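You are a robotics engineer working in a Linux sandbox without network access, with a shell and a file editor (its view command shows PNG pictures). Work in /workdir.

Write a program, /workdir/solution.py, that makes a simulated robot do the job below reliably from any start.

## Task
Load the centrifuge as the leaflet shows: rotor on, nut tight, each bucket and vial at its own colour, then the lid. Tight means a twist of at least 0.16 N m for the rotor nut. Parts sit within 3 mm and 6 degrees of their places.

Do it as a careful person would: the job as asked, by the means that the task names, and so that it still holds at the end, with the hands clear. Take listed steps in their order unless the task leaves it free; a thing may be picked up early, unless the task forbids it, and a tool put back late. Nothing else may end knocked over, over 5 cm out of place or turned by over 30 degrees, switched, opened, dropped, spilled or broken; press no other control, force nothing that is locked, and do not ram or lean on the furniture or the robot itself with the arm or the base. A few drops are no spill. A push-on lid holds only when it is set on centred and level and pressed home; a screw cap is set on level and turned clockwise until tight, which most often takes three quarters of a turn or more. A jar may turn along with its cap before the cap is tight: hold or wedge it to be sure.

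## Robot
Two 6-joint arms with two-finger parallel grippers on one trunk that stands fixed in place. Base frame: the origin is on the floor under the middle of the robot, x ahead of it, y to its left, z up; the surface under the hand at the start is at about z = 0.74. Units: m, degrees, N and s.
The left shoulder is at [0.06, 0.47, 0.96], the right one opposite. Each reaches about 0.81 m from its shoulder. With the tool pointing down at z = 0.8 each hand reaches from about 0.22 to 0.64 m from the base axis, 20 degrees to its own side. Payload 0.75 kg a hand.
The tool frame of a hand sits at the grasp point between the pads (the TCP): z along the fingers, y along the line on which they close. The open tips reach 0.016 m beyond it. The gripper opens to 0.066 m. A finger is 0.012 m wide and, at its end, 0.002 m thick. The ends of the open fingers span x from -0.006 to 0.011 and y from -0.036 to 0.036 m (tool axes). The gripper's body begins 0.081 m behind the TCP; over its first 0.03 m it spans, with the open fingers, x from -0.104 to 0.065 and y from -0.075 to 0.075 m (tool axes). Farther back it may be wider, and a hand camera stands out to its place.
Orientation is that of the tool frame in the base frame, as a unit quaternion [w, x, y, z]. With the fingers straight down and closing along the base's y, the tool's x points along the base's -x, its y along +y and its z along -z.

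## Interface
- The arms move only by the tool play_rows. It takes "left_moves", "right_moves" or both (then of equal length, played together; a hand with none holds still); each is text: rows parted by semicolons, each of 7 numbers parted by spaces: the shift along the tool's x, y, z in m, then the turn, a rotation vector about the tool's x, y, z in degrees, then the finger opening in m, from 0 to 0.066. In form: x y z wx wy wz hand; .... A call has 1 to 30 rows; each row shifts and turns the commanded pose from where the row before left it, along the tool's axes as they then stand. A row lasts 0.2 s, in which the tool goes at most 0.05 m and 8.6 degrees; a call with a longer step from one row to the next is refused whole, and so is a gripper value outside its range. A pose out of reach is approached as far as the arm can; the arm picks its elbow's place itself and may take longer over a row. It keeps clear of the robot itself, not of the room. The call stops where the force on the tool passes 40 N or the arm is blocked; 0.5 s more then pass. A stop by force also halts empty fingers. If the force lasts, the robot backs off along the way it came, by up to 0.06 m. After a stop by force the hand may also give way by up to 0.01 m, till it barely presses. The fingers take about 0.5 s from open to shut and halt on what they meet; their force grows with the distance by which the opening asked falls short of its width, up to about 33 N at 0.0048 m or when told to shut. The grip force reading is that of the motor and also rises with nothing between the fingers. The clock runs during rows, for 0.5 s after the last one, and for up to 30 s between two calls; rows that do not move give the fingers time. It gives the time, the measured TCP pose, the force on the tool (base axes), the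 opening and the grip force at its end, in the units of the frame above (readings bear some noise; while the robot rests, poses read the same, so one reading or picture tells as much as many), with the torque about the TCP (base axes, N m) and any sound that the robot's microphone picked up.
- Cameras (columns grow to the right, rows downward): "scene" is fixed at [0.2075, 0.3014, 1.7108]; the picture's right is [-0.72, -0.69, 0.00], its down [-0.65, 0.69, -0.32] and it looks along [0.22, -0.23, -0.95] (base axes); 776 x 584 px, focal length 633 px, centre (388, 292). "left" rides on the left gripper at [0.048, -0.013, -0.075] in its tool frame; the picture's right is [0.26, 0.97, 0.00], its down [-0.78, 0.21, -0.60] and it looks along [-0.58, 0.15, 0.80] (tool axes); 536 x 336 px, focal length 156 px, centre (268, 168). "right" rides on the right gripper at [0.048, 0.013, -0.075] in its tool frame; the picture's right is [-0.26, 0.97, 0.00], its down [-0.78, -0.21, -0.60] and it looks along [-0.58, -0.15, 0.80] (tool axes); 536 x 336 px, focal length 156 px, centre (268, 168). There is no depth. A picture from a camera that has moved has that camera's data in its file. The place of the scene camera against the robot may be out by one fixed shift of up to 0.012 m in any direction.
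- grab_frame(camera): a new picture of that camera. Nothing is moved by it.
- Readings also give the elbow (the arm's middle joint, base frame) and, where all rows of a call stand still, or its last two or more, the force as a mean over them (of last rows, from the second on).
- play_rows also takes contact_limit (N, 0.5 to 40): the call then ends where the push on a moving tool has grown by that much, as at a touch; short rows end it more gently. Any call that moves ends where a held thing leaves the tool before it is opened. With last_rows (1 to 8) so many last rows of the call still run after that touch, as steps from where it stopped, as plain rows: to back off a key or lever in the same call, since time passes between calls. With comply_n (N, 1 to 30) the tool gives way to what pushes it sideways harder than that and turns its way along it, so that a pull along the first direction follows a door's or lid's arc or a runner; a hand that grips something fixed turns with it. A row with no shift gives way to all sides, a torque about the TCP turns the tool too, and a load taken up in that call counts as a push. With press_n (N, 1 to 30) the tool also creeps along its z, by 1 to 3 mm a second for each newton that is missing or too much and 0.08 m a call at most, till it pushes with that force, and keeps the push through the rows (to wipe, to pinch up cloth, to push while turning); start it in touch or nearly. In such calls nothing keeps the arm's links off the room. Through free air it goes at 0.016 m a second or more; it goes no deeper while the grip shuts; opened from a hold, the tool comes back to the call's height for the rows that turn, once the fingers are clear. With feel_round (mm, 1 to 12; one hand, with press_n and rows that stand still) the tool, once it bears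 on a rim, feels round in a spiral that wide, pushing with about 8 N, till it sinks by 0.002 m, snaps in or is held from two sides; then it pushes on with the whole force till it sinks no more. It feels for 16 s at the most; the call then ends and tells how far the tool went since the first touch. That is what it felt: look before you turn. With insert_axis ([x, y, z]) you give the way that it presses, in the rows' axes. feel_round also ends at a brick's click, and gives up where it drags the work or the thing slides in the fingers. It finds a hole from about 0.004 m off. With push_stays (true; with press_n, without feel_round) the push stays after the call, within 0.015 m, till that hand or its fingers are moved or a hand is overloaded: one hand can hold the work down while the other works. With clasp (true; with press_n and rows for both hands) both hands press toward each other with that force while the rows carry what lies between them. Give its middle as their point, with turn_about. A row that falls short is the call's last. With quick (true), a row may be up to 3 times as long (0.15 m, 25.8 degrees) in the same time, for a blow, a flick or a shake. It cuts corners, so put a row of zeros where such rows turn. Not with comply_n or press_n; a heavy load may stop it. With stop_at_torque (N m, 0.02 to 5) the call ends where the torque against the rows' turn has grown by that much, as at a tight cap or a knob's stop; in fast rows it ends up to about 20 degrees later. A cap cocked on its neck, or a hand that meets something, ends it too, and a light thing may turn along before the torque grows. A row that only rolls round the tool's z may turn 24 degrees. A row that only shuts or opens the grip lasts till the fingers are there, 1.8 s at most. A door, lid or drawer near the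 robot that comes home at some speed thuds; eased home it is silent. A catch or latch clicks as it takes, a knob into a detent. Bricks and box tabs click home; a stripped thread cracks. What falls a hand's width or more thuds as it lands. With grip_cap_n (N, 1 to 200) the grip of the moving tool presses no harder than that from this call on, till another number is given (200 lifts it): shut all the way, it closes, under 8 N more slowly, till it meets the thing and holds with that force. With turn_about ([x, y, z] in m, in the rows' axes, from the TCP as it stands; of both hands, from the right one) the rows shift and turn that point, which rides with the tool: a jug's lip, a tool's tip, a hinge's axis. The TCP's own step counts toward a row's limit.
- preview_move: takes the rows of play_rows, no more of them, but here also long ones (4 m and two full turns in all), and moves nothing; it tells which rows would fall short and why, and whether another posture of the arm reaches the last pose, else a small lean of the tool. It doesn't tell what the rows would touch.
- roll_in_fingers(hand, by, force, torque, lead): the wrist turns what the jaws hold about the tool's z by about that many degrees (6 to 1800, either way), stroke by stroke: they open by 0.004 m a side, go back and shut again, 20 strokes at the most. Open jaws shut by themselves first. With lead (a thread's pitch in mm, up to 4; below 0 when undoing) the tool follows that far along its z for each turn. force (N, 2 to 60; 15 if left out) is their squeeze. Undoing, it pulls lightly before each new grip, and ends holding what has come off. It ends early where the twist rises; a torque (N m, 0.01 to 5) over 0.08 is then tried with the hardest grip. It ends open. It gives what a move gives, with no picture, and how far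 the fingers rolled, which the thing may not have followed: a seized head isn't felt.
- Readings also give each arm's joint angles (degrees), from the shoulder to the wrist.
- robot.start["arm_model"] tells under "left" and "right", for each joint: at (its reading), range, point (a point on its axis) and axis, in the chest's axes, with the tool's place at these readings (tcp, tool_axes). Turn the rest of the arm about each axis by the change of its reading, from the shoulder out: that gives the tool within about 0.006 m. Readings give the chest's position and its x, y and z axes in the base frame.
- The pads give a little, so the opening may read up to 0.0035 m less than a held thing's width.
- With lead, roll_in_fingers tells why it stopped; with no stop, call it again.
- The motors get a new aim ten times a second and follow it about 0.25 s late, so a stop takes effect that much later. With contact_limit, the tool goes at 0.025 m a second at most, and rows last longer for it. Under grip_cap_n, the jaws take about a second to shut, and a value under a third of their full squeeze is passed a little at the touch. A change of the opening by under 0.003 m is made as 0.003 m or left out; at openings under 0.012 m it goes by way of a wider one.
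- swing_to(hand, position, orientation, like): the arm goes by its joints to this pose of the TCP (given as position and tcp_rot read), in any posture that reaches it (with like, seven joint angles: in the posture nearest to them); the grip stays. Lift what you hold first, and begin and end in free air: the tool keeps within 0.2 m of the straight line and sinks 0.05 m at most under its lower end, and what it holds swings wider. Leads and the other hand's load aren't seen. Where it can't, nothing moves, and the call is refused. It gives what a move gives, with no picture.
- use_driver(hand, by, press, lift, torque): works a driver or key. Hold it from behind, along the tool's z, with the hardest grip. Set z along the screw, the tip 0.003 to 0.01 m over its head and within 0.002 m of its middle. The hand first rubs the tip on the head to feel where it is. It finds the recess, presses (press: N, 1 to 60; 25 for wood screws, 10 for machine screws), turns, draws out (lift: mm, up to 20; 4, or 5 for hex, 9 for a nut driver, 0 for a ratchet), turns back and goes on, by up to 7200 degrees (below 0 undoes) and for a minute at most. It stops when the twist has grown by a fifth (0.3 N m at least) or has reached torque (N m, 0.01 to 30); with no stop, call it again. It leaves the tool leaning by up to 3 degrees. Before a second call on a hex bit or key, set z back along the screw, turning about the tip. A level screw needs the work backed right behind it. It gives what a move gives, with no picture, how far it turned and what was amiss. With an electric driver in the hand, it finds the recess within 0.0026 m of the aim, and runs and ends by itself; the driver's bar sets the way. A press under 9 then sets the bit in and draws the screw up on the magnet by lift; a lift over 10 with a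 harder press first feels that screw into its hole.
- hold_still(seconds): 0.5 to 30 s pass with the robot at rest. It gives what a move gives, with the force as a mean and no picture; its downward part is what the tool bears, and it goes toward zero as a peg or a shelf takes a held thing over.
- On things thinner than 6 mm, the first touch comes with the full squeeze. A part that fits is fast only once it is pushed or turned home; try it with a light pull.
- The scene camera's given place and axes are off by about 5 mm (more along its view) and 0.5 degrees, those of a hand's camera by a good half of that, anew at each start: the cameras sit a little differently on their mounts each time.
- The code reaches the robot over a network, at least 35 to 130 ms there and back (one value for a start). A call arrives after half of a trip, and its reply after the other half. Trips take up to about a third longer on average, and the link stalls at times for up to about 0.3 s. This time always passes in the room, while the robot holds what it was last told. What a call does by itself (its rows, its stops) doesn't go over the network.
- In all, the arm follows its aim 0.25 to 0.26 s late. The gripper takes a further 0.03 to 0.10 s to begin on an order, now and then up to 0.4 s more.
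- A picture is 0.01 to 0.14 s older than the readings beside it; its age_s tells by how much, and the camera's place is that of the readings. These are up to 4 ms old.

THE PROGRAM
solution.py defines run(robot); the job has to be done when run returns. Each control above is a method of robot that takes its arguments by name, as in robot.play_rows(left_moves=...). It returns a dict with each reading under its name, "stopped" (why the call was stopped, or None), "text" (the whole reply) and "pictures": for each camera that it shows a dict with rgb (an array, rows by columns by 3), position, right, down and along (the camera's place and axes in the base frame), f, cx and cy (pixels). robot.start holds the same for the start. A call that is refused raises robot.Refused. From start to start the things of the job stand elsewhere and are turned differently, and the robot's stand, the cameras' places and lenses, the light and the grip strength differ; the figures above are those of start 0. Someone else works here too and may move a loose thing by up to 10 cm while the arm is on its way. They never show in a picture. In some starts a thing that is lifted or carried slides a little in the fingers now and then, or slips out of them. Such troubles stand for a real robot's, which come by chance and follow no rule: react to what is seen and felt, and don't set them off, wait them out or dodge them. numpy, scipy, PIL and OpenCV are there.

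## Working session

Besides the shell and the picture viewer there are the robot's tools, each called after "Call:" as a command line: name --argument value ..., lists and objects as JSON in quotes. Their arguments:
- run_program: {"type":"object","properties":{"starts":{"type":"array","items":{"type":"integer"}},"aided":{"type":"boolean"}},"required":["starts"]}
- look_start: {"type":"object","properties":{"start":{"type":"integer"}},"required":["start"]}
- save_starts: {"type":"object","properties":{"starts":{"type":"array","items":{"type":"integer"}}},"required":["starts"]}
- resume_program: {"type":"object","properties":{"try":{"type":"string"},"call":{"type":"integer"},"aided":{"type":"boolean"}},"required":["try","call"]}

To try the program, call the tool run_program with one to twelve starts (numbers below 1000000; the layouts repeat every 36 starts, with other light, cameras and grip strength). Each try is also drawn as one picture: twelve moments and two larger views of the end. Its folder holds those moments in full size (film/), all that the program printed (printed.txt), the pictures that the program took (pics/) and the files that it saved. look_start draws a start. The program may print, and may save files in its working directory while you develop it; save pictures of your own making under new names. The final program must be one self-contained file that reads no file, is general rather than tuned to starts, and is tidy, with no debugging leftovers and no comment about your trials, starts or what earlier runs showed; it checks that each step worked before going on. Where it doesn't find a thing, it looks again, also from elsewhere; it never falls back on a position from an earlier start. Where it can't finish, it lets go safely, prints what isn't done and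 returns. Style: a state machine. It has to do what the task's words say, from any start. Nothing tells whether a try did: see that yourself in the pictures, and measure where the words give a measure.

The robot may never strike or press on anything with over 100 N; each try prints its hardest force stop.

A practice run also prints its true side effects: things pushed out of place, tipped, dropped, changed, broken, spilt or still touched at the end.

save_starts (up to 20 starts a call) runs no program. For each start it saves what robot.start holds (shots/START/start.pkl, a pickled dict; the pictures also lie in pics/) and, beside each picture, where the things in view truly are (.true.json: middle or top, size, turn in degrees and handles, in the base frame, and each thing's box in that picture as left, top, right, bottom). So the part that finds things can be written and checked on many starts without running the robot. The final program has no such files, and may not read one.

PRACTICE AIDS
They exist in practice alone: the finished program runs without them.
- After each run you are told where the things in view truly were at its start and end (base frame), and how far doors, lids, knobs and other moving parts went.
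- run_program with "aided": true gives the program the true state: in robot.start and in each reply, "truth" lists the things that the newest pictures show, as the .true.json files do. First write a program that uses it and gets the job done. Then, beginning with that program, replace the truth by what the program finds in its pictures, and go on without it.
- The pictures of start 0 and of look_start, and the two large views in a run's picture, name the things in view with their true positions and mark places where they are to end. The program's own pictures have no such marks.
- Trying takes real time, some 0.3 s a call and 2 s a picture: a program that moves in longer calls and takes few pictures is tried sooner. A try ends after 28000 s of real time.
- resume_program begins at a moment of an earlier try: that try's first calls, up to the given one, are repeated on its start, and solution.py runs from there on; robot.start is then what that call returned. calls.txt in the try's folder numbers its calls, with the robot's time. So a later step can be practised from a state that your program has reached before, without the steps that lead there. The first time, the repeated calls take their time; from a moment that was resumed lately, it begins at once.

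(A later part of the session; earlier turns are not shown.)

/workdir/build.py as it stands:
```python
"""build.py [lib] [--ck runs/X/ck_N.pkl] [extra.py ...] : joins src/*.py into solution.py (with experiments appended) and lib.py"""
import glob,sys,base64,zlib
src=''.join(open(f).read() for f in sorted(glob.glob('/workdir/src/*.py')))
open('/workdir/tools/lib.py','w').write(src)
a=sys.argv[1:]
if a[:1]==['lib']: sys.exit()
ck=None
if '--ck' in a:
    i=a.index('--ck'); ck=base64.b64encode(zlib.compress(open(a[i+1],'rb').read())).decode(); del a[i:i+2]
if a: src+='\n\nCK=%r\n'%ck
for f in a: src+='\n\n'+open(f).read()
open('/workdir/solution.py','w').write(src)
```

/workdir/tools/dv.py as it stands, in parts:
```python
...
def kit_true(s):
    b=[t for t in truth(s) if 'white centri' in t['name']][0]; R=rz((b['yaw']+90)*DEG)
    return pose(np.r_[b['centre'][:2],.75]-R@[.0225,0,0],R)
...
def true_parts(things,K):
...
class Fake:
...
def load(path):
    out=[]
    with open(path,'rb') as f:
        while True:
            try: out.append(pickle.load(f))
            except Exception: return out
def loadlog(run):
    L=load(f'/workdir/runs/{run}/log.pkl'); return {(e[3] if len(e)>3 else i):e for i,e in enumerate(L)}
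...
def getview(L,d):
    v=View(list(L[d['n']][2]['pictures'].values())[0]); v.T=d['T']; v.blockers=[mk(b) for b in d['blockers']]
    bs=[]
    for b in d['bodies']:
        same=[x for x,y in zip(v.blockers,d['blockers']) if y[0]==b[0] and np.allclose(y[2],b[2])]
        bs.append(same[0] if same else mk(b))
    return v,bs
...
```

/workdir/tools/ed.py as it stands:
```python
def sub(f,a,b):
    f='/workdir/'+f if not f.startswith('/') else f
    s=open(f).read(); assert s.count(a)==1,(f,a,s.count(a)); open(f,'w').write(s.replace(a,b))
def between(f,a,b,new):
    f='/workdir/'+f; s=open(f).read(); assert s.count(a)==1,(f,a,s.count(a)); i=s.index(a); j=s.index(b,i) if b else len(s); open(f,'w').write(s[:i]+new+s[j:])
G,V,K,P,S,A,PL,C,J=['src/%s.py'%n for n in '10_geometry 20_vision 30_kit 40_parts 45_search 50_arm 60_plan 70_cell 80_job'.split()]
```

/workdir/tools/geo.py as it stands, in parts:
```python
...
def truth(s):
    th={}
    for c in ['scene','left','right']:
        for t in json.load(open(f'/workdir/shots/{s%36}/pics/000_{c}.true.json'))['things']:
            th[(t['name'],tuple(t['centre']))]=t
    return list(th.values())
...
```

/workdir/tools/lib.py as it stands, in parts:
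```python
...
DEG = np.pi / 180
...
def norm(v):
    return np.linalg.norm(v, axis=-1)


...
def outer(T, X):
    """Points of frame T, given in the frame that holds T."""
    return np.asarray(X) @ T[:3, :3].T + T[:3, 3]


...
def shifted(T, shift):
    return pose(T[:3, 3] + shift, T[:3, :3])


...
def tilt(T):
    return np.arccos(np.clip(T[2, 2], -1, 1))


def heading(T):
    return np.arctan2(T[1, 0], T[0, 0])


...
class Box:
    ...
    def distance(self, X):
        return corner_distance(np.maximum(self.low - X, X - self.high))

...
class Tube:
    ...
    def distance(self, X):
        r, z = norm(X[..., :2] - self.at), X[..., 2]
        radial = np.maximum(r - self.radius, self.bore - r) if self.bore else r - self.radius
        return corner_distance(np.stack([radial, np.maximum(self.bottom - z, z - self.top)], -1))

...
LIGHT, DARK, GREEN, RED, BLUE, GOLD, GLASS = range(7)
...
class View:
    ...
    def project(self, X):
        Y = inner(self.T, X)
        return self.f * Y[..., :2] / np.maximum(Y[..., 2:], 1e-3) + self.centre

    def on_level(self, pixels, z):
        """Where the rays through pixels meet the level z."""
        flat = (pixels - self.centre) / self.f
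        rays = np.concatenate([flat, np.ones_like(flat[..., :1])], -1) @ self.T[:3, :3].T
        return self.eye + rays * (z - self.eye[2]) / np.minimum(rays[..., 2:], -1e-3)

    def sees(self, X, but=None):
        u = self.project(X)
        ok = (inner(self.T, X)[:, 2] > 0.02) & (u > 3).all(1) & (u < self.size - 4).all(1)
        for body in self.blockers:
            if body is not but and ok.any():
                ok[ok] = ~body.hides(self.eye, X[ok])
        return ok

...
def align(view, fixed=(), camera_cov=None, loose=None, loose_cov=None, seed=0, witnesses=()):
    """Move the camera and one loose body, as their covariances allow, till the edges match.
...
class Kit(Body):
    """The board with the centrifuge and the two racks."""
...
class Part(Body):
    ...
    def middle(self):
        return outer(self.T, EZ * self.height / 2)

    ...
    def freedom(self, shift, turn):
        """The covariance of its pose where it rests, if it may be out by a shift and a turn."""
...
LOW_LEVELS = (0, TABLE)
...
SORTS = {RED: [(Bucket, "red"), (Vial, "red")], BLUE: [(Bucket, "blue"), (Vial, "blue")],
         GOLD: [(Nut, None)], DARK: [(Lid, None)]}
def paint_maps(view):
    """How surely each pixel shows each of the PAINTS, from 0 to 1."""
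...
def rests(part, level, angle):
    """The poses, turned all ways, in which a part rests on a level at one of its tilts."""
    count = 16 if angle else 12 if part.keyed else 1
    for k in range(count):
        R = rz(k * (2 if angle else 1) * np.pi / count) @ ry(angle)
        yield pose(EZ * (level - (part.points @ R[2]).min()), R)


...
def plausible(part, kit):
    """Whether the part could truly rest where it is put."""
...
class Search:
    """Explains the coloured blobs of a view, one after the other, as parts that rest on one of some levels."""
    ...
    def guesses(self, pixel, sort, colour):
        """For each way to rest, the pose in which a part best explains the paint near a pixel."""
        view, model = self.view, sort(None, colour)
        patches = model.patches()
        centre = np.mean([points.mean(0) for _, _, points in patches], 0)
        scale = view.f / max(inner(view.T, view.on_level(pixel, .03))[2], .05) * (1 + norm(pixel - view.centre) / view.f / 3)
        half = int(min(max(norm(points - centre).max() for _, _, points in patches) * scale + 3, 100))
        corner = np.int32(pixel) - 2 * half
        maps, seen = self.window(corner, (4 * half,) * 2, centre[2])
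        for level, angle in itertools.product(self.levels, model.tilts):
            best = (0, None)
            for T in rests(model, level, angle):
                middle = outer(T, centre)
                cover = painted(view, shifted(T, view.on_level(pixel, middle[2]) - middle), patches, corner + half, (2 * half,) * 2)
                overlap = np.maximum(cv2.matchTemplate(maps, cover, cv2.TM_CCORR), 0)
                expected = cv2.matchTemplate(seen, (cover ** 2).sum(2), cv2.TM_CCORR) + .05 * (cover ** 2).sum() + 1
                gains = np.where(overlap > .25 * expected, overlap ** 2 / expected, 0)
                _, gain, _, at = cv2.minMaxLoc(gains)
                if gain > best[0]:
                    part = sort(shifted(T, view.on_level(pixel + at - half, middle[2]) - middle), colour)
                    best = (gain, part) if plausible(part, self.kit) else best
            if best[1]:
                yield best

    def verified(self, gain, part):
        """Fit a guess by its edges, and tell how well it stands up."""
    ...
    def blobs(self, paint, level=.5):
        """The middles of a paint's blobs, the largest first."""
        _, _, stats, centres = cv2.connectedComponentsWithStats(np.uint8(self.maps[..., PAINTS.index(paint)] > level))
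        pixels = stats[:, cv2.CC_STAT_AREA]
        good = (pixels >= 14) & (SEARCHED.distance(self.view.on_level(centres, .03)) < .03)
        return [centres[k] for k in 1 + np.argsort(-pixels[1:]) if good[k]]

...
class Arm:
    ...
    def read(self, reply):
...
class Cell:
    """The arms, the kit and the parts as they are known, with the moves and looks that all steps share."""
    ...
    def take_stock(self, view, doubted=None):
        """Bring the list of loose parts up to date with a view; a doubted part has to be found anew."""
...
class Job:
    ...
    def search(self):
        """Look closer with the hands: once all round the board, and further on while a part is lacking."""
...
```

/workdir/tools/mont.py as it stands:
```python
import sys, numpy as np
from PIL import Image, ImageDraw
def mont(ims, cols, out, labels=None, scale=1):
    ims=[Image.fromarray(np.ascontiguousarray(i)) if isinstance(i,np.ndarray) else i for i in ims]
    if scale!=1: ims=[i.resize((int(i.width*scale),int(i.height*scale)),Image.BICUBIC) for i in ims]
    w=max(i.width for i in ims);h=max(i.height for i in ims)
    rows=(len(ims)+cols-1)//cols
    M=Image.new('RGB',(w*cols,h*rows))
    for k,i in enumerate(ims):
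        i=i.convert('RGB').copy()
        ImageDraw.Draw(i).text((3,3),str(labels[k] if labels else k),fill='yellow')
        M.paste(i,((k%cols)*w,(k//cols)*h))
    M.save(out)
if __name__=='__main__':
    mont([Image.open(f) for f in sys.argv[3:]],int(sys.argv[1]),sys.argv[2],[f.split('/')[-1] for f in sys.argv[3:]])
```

View /workdir/view/a.png

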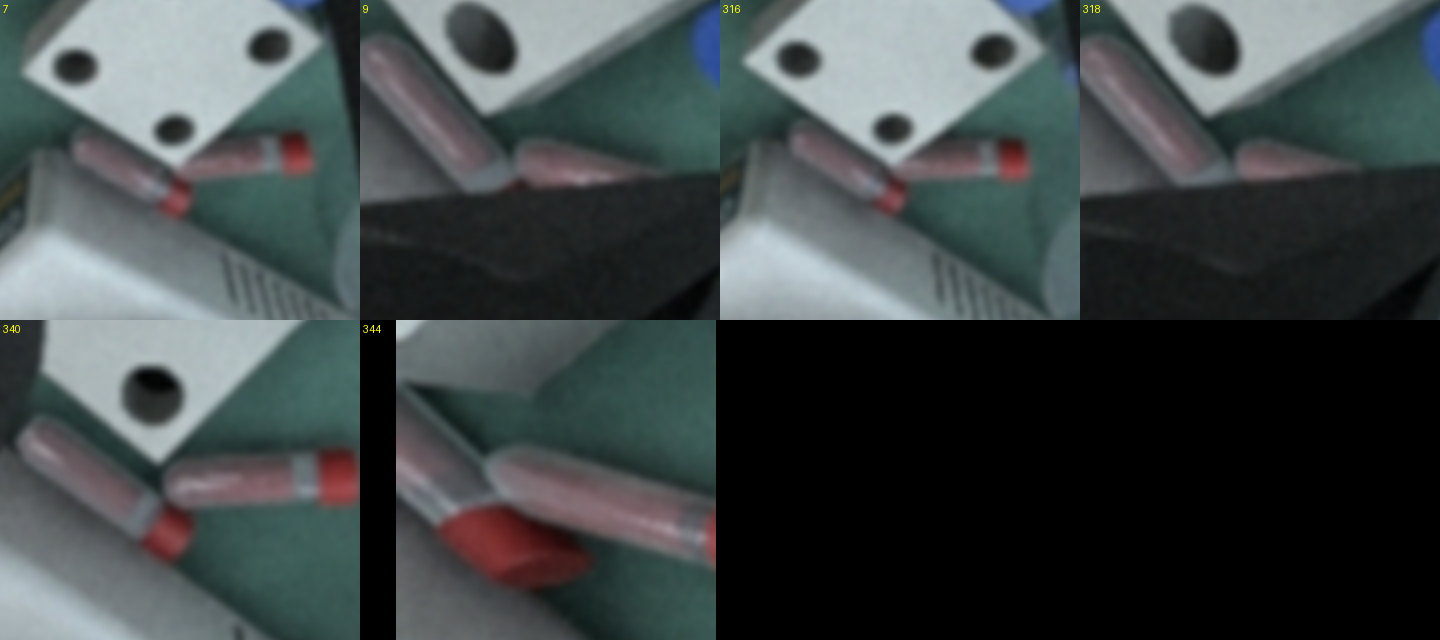

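```bash
cd /workdir/tools && cat > t3.py <<'EOF'
from dv import *
run='029_start415'
L=loadlog(run); V={d['n']:d for d in load(f'/workdir/runs/{run}/views.pkl')}
ims=[]
for n in (7,340,344):
    v,bs=getview(L,V[n]); known=[b for b in bs if isinstance(b,Part)]
    S=Search(v,Kit(),known,LOW_LEVELS)
    print(n,[(str(p),(p.middle*1000).round().tolist()) for p in known if p.kind=='vial'])
    for px in S.blobs(RED):
        print(' blob',px,v.on_level(px,.008)*1000)
        for sort in SORTS[RED]:
            for gain,p in S.guesses(px,*sort):
                m0=p.middle*1000; h=heading(p.T)/DEG
                s=S.verified(gain,p); fit=align(v,loose=p,loose_cov=p.freedom(.0002,.01))
                print('   ',p,'gain %.0f'%gain,m0,'h%.0f'%h,'->',p.middle*1000,'t%.0f h%.0f'%(tilt(p.T)/DEG,heading(p.T)/DEG),'score %.0f'%s,fit.hits[1],fit.samples[1],plausible(p,S.kit),v.sees(outer(p.T,p.points[-20:]),p).mean())
    u=v.project(np.array([-.035,.125,.008])).astype(int)
    m=(paint_maps(v)[...,0]*255).astype(np.uint8); m2=(S.maps[...,0]*255).astype(np.uint8)
    for mm in (m,m2): ims.append(cv2.resize(np.dstack([mm[u[1]-50:u[1]+50,max(u[0]-50,0):max(u[0]-50,0)+100]]*3),None,fx=3,fy=3,interpolation=0))
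mont(ims,6,'/workdir/view/a.png',list(range(6)))
EOF
python t3.py
```

```text
7 [('blue vial', [-29.0, 217.0, 30.0]), ('red vial', [-16.0, 145.0, 9.0]), ('blue vial', [-97.0, 232.0, 30.0])]
 blob [278.6  226.89] [-18.8  106.31   8.  ]
    red vial gain 14 [ 12.04 104.71   8.85] h180 -> [ 10.65 103.35   8.79] t87 h180 score 0 0 0 True 0.3
340 [('blue vial', [-29.0, 217.0, 30.0]), ('red vial', [-15.0, 145.0, 9.0]), ('blue vial', [-97.0, 233.0, 30.0])]
 blob [249.92 179.16] [-22.97 108.39   8.  ]
    red vial gain 35 [-42.3  133.13  30.25] h0 -> [-44.09 131.94  30.25] t0 h0 score 0 6 57 True 1.0
    red vial gain 64 [ -1.45 118.67   8.85] h-158 -> [ -1.89 118.24   8.9 ] t89 h-159 score 0 15 59 True 0.85
344 [('blue vial', [-29.0, 217.0, 30.0]), ('red vial', [-15.0, 145.0, 9.0]), ('blue vial', [-97.0, 233.0, 30.0])]
 blob [28.92 90.49] [-27.05 105.26   8.  ]
    red bucket gain 354 [ -6.89 112.77  13.03] h22 -> [ -8.47 113.15  13.27] t83 h21 score 0 18 31 True 0.0
    red vial gain 312 [ -2.08 155.89  30.25] h0 -> [ -2.62 155.5   30.25] t0 h0 score 0 8 56 True 0.3
    red vial gain 415 [  1.95 107.25   8.85] h180 -> [ -1.53 108.75   9.13] t89 h-180 score 60 21 22 True 0.8
```

```bash
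cd /workdir/tools && cat > t4.py <<'EOF'
from dv import *
run='029_start415'
L=loadlog(run); V={d['n']:d for d in load(f'/workdir/runs/{run}/views.pkl')}
op=lib.plausible
def pl(p,k):
    r=op(p,k)
    if p.kind=='vial' and p.lying and p.middle[2]>0: print('    try',p.middle*1000,'h%.0f'%(heading(p.T)/DEG),r,[round(s.distance(outer(p.T,p.points)).min()*1000,1) for s in k.solids[1:4]])
    return r
lib.plausible=pl
for n in (7,340):
    v,bs=getview(L,V[n]); known=[b for b in bs if isinstance(b,Part)]
    S=Search(v,Kit(),known,LOW_LEVELS)
    for px in S.blobs(RED): print(n,[g for g,_ in S.guesses(px,Vial,'red')])
EOF
python t4.py
```

```text
    try [-39.2  105.35   8.85] h0 True [np.float64(239.4), np.float64(20.7), np.float64(-3.5)]
    try [-38.03  96.02   8.85] h22 False [np.float64(220.1), np.float64(32.6), np.float64(-15.6)]
    try [-32.39  86.24   8.85] h45 False [np.float64(202.3), np.float64(36.1), np.float64(-15.6)]
    try [-24.54  81.53   8.85] h68 False [np.float64(193.5), np.float64(34.1), np.float64(-15.6)]
    try [-14.57  79.12   8.85] h90 False [np.float64(191.5), np.float64(34.7), np.float64(-15.6)]
    try [-6.36 80.02  8.85] h112 False [np.float64(192.3), np.float64(36.5), np.float64(-15.6)]
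    try [ 4.52 84.47  8.85] h135 False [np.float64(203.1), np.float64(41.5), np.float64(-15.6)]
    try [10.64 93.95  8.85] h158 False [np.float64(223.2), np.float64(39.6), np.float64(-15.6)]
    try [ 12.04 104.71   8.85] h180 True [np.float64(238.8), np.float64(36.1), np.float64(-4.1)]
7 [14.112946510314941]
    try [-47.59 109.22   8.85] h0 True [np.float64(243.3), np.float64(16.8), np.float64(0.4)]
    try [-45.94 100.68   8.85] h22 False [np.float64(224.8), np.float64(23.8), np.float64(-14.1)]
    try [-33.33  86.27   8.85] h68 False [np.float64(198.3), np.float64(24.3), np.float64(-15.6)]
    try [-23.95  84.55   8.85] h90 False [np.float64(196.9), np.float64(24.4), np.float64(-15.6)]
    try [ -1.45 118.67   8.85] h-158 True [np.float64(241.9), np.float64(24.0), np.float64(-1.0)]
340 [35.007259368896484, 64.09180450439453]
```

View /workdir/view/a.png

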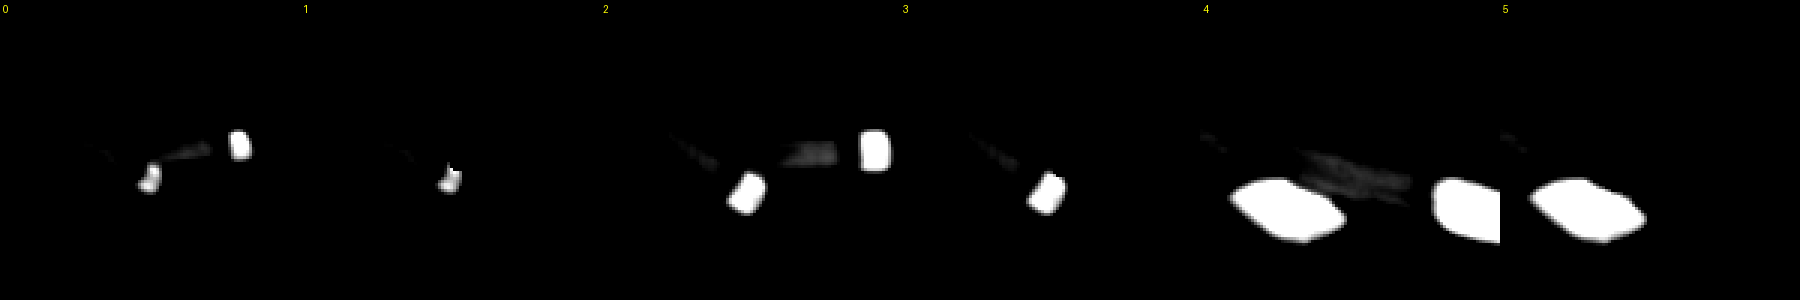

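```bash
cd /workdir/tools && cat first.py && cp lib.py lib_old.py && cat > e1.py <<'EOF'
from ed import *
sub(S,'''        """For each way to rest, the pose in which a part best explains the paint near a pixel."""''','''        """For each way to rest, the poses in which a part best explains the paint near a pixel."""''')
sub(S,'''            best = (0, None)
            for T in rests(model, level, angle):''','''            found = []
            for T in rests(model, level, angle):''')
sub(S,'''                if gain > best[0]:
                    part = sort(shifted(T, view.on_level(pixel + at - half, middle[2]) - middle), colour)
                    best = (gain, part) if plausible(part, self.kit) else best
            if best[1]:
                yield best
''','''                found.append((gain, sort(shifted(T, view.on_level(pixel + at - half, middle[2]) - middle), colour)))
            found.sort(key=lambda guess: -guess[0])
            possible = (guess for guess in found if guess[0] > 0 and plausible(guess[1], self.kit))
            yield from itertools.islice(possible, 5 if angle else 1)
''')
EOF
python e1.py && cd .. && python build.py lib && cd tools && python t3.py
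```

```text
from dv import *
import glob
class Replay:
    class Refused(Exception): pass
    def __init__(s,run):
        s.L=loadlog(run); s.start=s.L[0][2]; s.n=0
    def __getattr__(s,name):
        def call(**k):
            s.n+=1; e=s.L[s.n]
            if e[0]!=name: raise KeyboardInterrupt((s.n,name,e[0]))
            return e[2]
        return call
if __name__=='__main__':
  _a=lib.align; F=[]
  def al(*a,**k):
    f=_a(*a,**k); F.append(f); return f
  lib.align=al
  _l=lib.Cell.look
  def look(c,a,*r):
    del F[:]; t0=time.time(); T0=a.tool
    try: return _l(c,a,*r)
    finally: print('  ',a.side,['%d/%d'%(f.hits[0],f.samples[0]) for f in F],'%.1fs'%(time.time()-t0),gap(T0,a.tool)[:3]*1000)
  lib.Cell.look=look
  for run in sys.argv[1:]:
    print(run); j=Job(Replay(run))
    try: j.survey(); j.search()
    except BaseException as e: print('  exc',repr(e))
7 [('blue vial', [-29.0, 217.0, 30.0]), ('red vial', [-16.0, 145.0, 9.0]), ('blue vial', [-97.0, 232.0, 30.0])]
 blob [278.6  226.89] [-18.8  106.31   8.  ]
    red vial gain 14 [ 12.04 104.71   8.85] h180 -> [ 10.65 103.35   8.79] t87 h180 score 0 0 0 True 0.3
    red vial gain 11 [-39.2  105.35   8.85] h0 -> [-38.51 104.81   8.81] t87 h-3 score 0 17 23 False 0.0
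    red vial gain 11 [ -8.27 127.86   8.85] h-113 -> [ -7.91 126.71  10.16] t87 h-112 score 0 3 17 True 0.0
    red vial gain 11 [-16.28 128.08   8.85] h-90 -> [-17.   126.96   9.07] t87 h-89 score 0 10 19 True 0.0
340 [('blue vial', [-29.0, 217.0, 30.0]), ('red vial', [-15.0, 145.0, 9.0]), ('blue vial', [-97.0, 233.0, 30.0])]
 blob [249.92 179.16] [-22.97 108.39   8.  ]
    red vial gain 35 [-42.3  133.13  30.25] h0 -> [-44.09 131.94  30.25] t0 h0 score 0 6 57 True 1.0
    red vial gain 64 [ -1.45 118.67   8.85] h-158 -> [ -1.89 118.24   8.9 ] t89 h-159 score 0 15 59 True 0.85
    red vial gain 61 [-47.59 109.22   8.85] h0 -> [-49.63 108.88   8.36] t89 h0 score 58 52 64 True 1.0
    red vial gain 59 [ -5.6  125.87   8.85] h-135 -> [ -5.29 126.47   8.63] t88 h-141 score 0 12 59 True 1.0
    red vial gain 58 [  0.54 109.97   8.85] h180 -> [ -1.03 109.62   8.21] t90 h-171 score 0 13 57 True 0.8
    red vial gain 58 [-22.89 132.72   8.85] h-90 -> [-23.64 133.38   7.71] t89 h-94 score 0 16 48 True 0.95
344 [('blue vial', [-29.0, 217.0, 30.0]), ('red vial', [-15.0, 145.0, 9.0]), ('blue vial', [-97.0, 233.0, 30.0])]
 blob [28.92 90.49] [-27.05 105.26   8.  ]
    red bucket gain 354 [ -6.89 112.77  13.03] h22 -> [ -8.47 113.15  13.27] t83 h21 score 0 18 31 True 0.0
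    red vial gain 312 [ -2.08 155.89  30.25] h0 -> [ -2.62 155.5   30.25] t0 h0 score 0 8 56 True 0.3
    red vial gain 415 [  1.95 107.25   8.85] h180 -> [ -1.53 108.75   9.13] t89 h-180 score 60 21 22 True 0.8
    red vial gain 413 [  1.2  117.     8.85] h-158 -> [ -1.52 117.01   9.61] t87 h-159 score 55 19 26 True 0.7
    red vial gain 395 [-48.68 107.24   8.85] h0 -> [-49.91 107.27   9.02] t89 h4 score 62 28 41 True 0.45
    red vial gain 387 [ -5.64 124.68   8.85] h-135 -> [ -6.36 124.4    8.18] t88 h-137 score 0 17 50 True 0.6
    red vial gain 365 [-25.6  128.97   8.85] h-90 -> [-24.79 128.72   8.85] t87 h-93 score 0 15 46 True 0.0
```

```bash
cd /workdir/tools && cat > reg.py <<'EOF'
import sys,importlib,glob,re
if sys.argv[1]=='old': sys.modules['lib']=importlib.import_module('lib_old')
from dv import *
from multiprocessing import Pool
def one(run):
    s=int(run.split('start')[1]); L=loadlog(run)
    n1=int(re.search(r'(\d+) == choose',open(f'/workdir/runs/{run}/trace.txt').read())[1])
    V=[d for d in load(f'/workdir/runs/{run}/views.pkl') if d['n']<=n1]
    V=list({d['n']:d for d in V}.values())[:5]
    c=Cell(Fake(L[0][2])); t0=time.process_time()
    for d in V:
        v,bs=getview(L,d); v.blockers=[b for b in v.blockers if isinstance(b,Fingers)]+([c.kit]+c.parts if isinstance(v.blockers[0],Fingers) else [])
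        c.take_stock(v)
    T=true_parts(truth(s%36),kit_true(s%36)); out=[]; left=list(c.parts)
    for t in T:
        q=min((p for p in left if str(p)==str(t)),key=lambda p:norm(p.middle-t.middle),default=None)
        if q is None or norm(q.middle-t.middle)>.02: out.append('MISS %s %s'%(t,(t.middle*1000).round())); continue
        left.remove(q)
        if norm(q.middle-t.middle)>.005 or q.lying!=(t.info['tilt']>33): out.append('off %s %.0fmm t%.0f/%.0f'%(t,norm(q.middle-t.middle)*1000,tilt(q.T)/DEG,t.info['tilt']))
    return '%s %.0fs %s'%(run,time.process_time()-t0,'; '.join(out+['EXTRA %s %s d%.0f'%(p,(p.middle*1000).round(),p.detail) for p in left]))
runs=sorted(r.split('/')[-1] for pat in sys.argv[2:] for r in glob.glob('/workdir/runs/%s*'%pat))
for o in Pool(2).imap(one,runs): print(o,flush=True)
EOF
(timeout 1500 python reg.py new 027 028 029 > /tmp/new.txt; timeout 1500 python reg.py old 027 028 029 > /tmp/old.txt); paste -d'\n' /tmp/old.txt /tmp/new.txt | awk 'NF>2'; awk '{s+=$2} END{print s}' /tmp/old.txt;  awk '{s+=$2} END{print s}' /tmp/new.txt
```

```text
027_start207 14s off red bucket 7mm t0/0
027_start207 17s off red bucket 7mm t0/0
027_start220 13s off rotor nut 10mm t49/48
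027_start239 12s MISS red vial [-69. 125.  30.]; EXTRA red vial [-165.  200.   -1.] d272
027_start239 14s MISS red vial [-69. 125.  30.]; EXTRA red vial [-165.  198.   -1.] d272
028_start370 14s off red bucket 5mm t0/0
028_start370 16s off red bucket 5mm t0/0
028_start379 11s off red vial 9mm t88/88; MISS red vial [-49. 109.   8.]
028_start379 13s MISS red vial [-49. 109.   8.]
028_start389 12s off rotor nut 11mm t49/49
028_start389 14s off rotor nut 11mm t49/49
029_start410 10s off lid 10mm t6/5
029_start410 12s off lid 10mm t6/5
029_start414 13s off blue vial 11mm t0/0
029_start414 15s off blue vial 11mm t0/0
029_start415 13s MISS red vial [-49. 109.   8.]
029_start415 16s MISS red vial [-49. 109.   8.]
439
529
```

```bash
cd /workdir && python build.py exp/harness.py && python -c "import ast;ast.parse(open('solution.py').read())"
```

```text
(no output)
```

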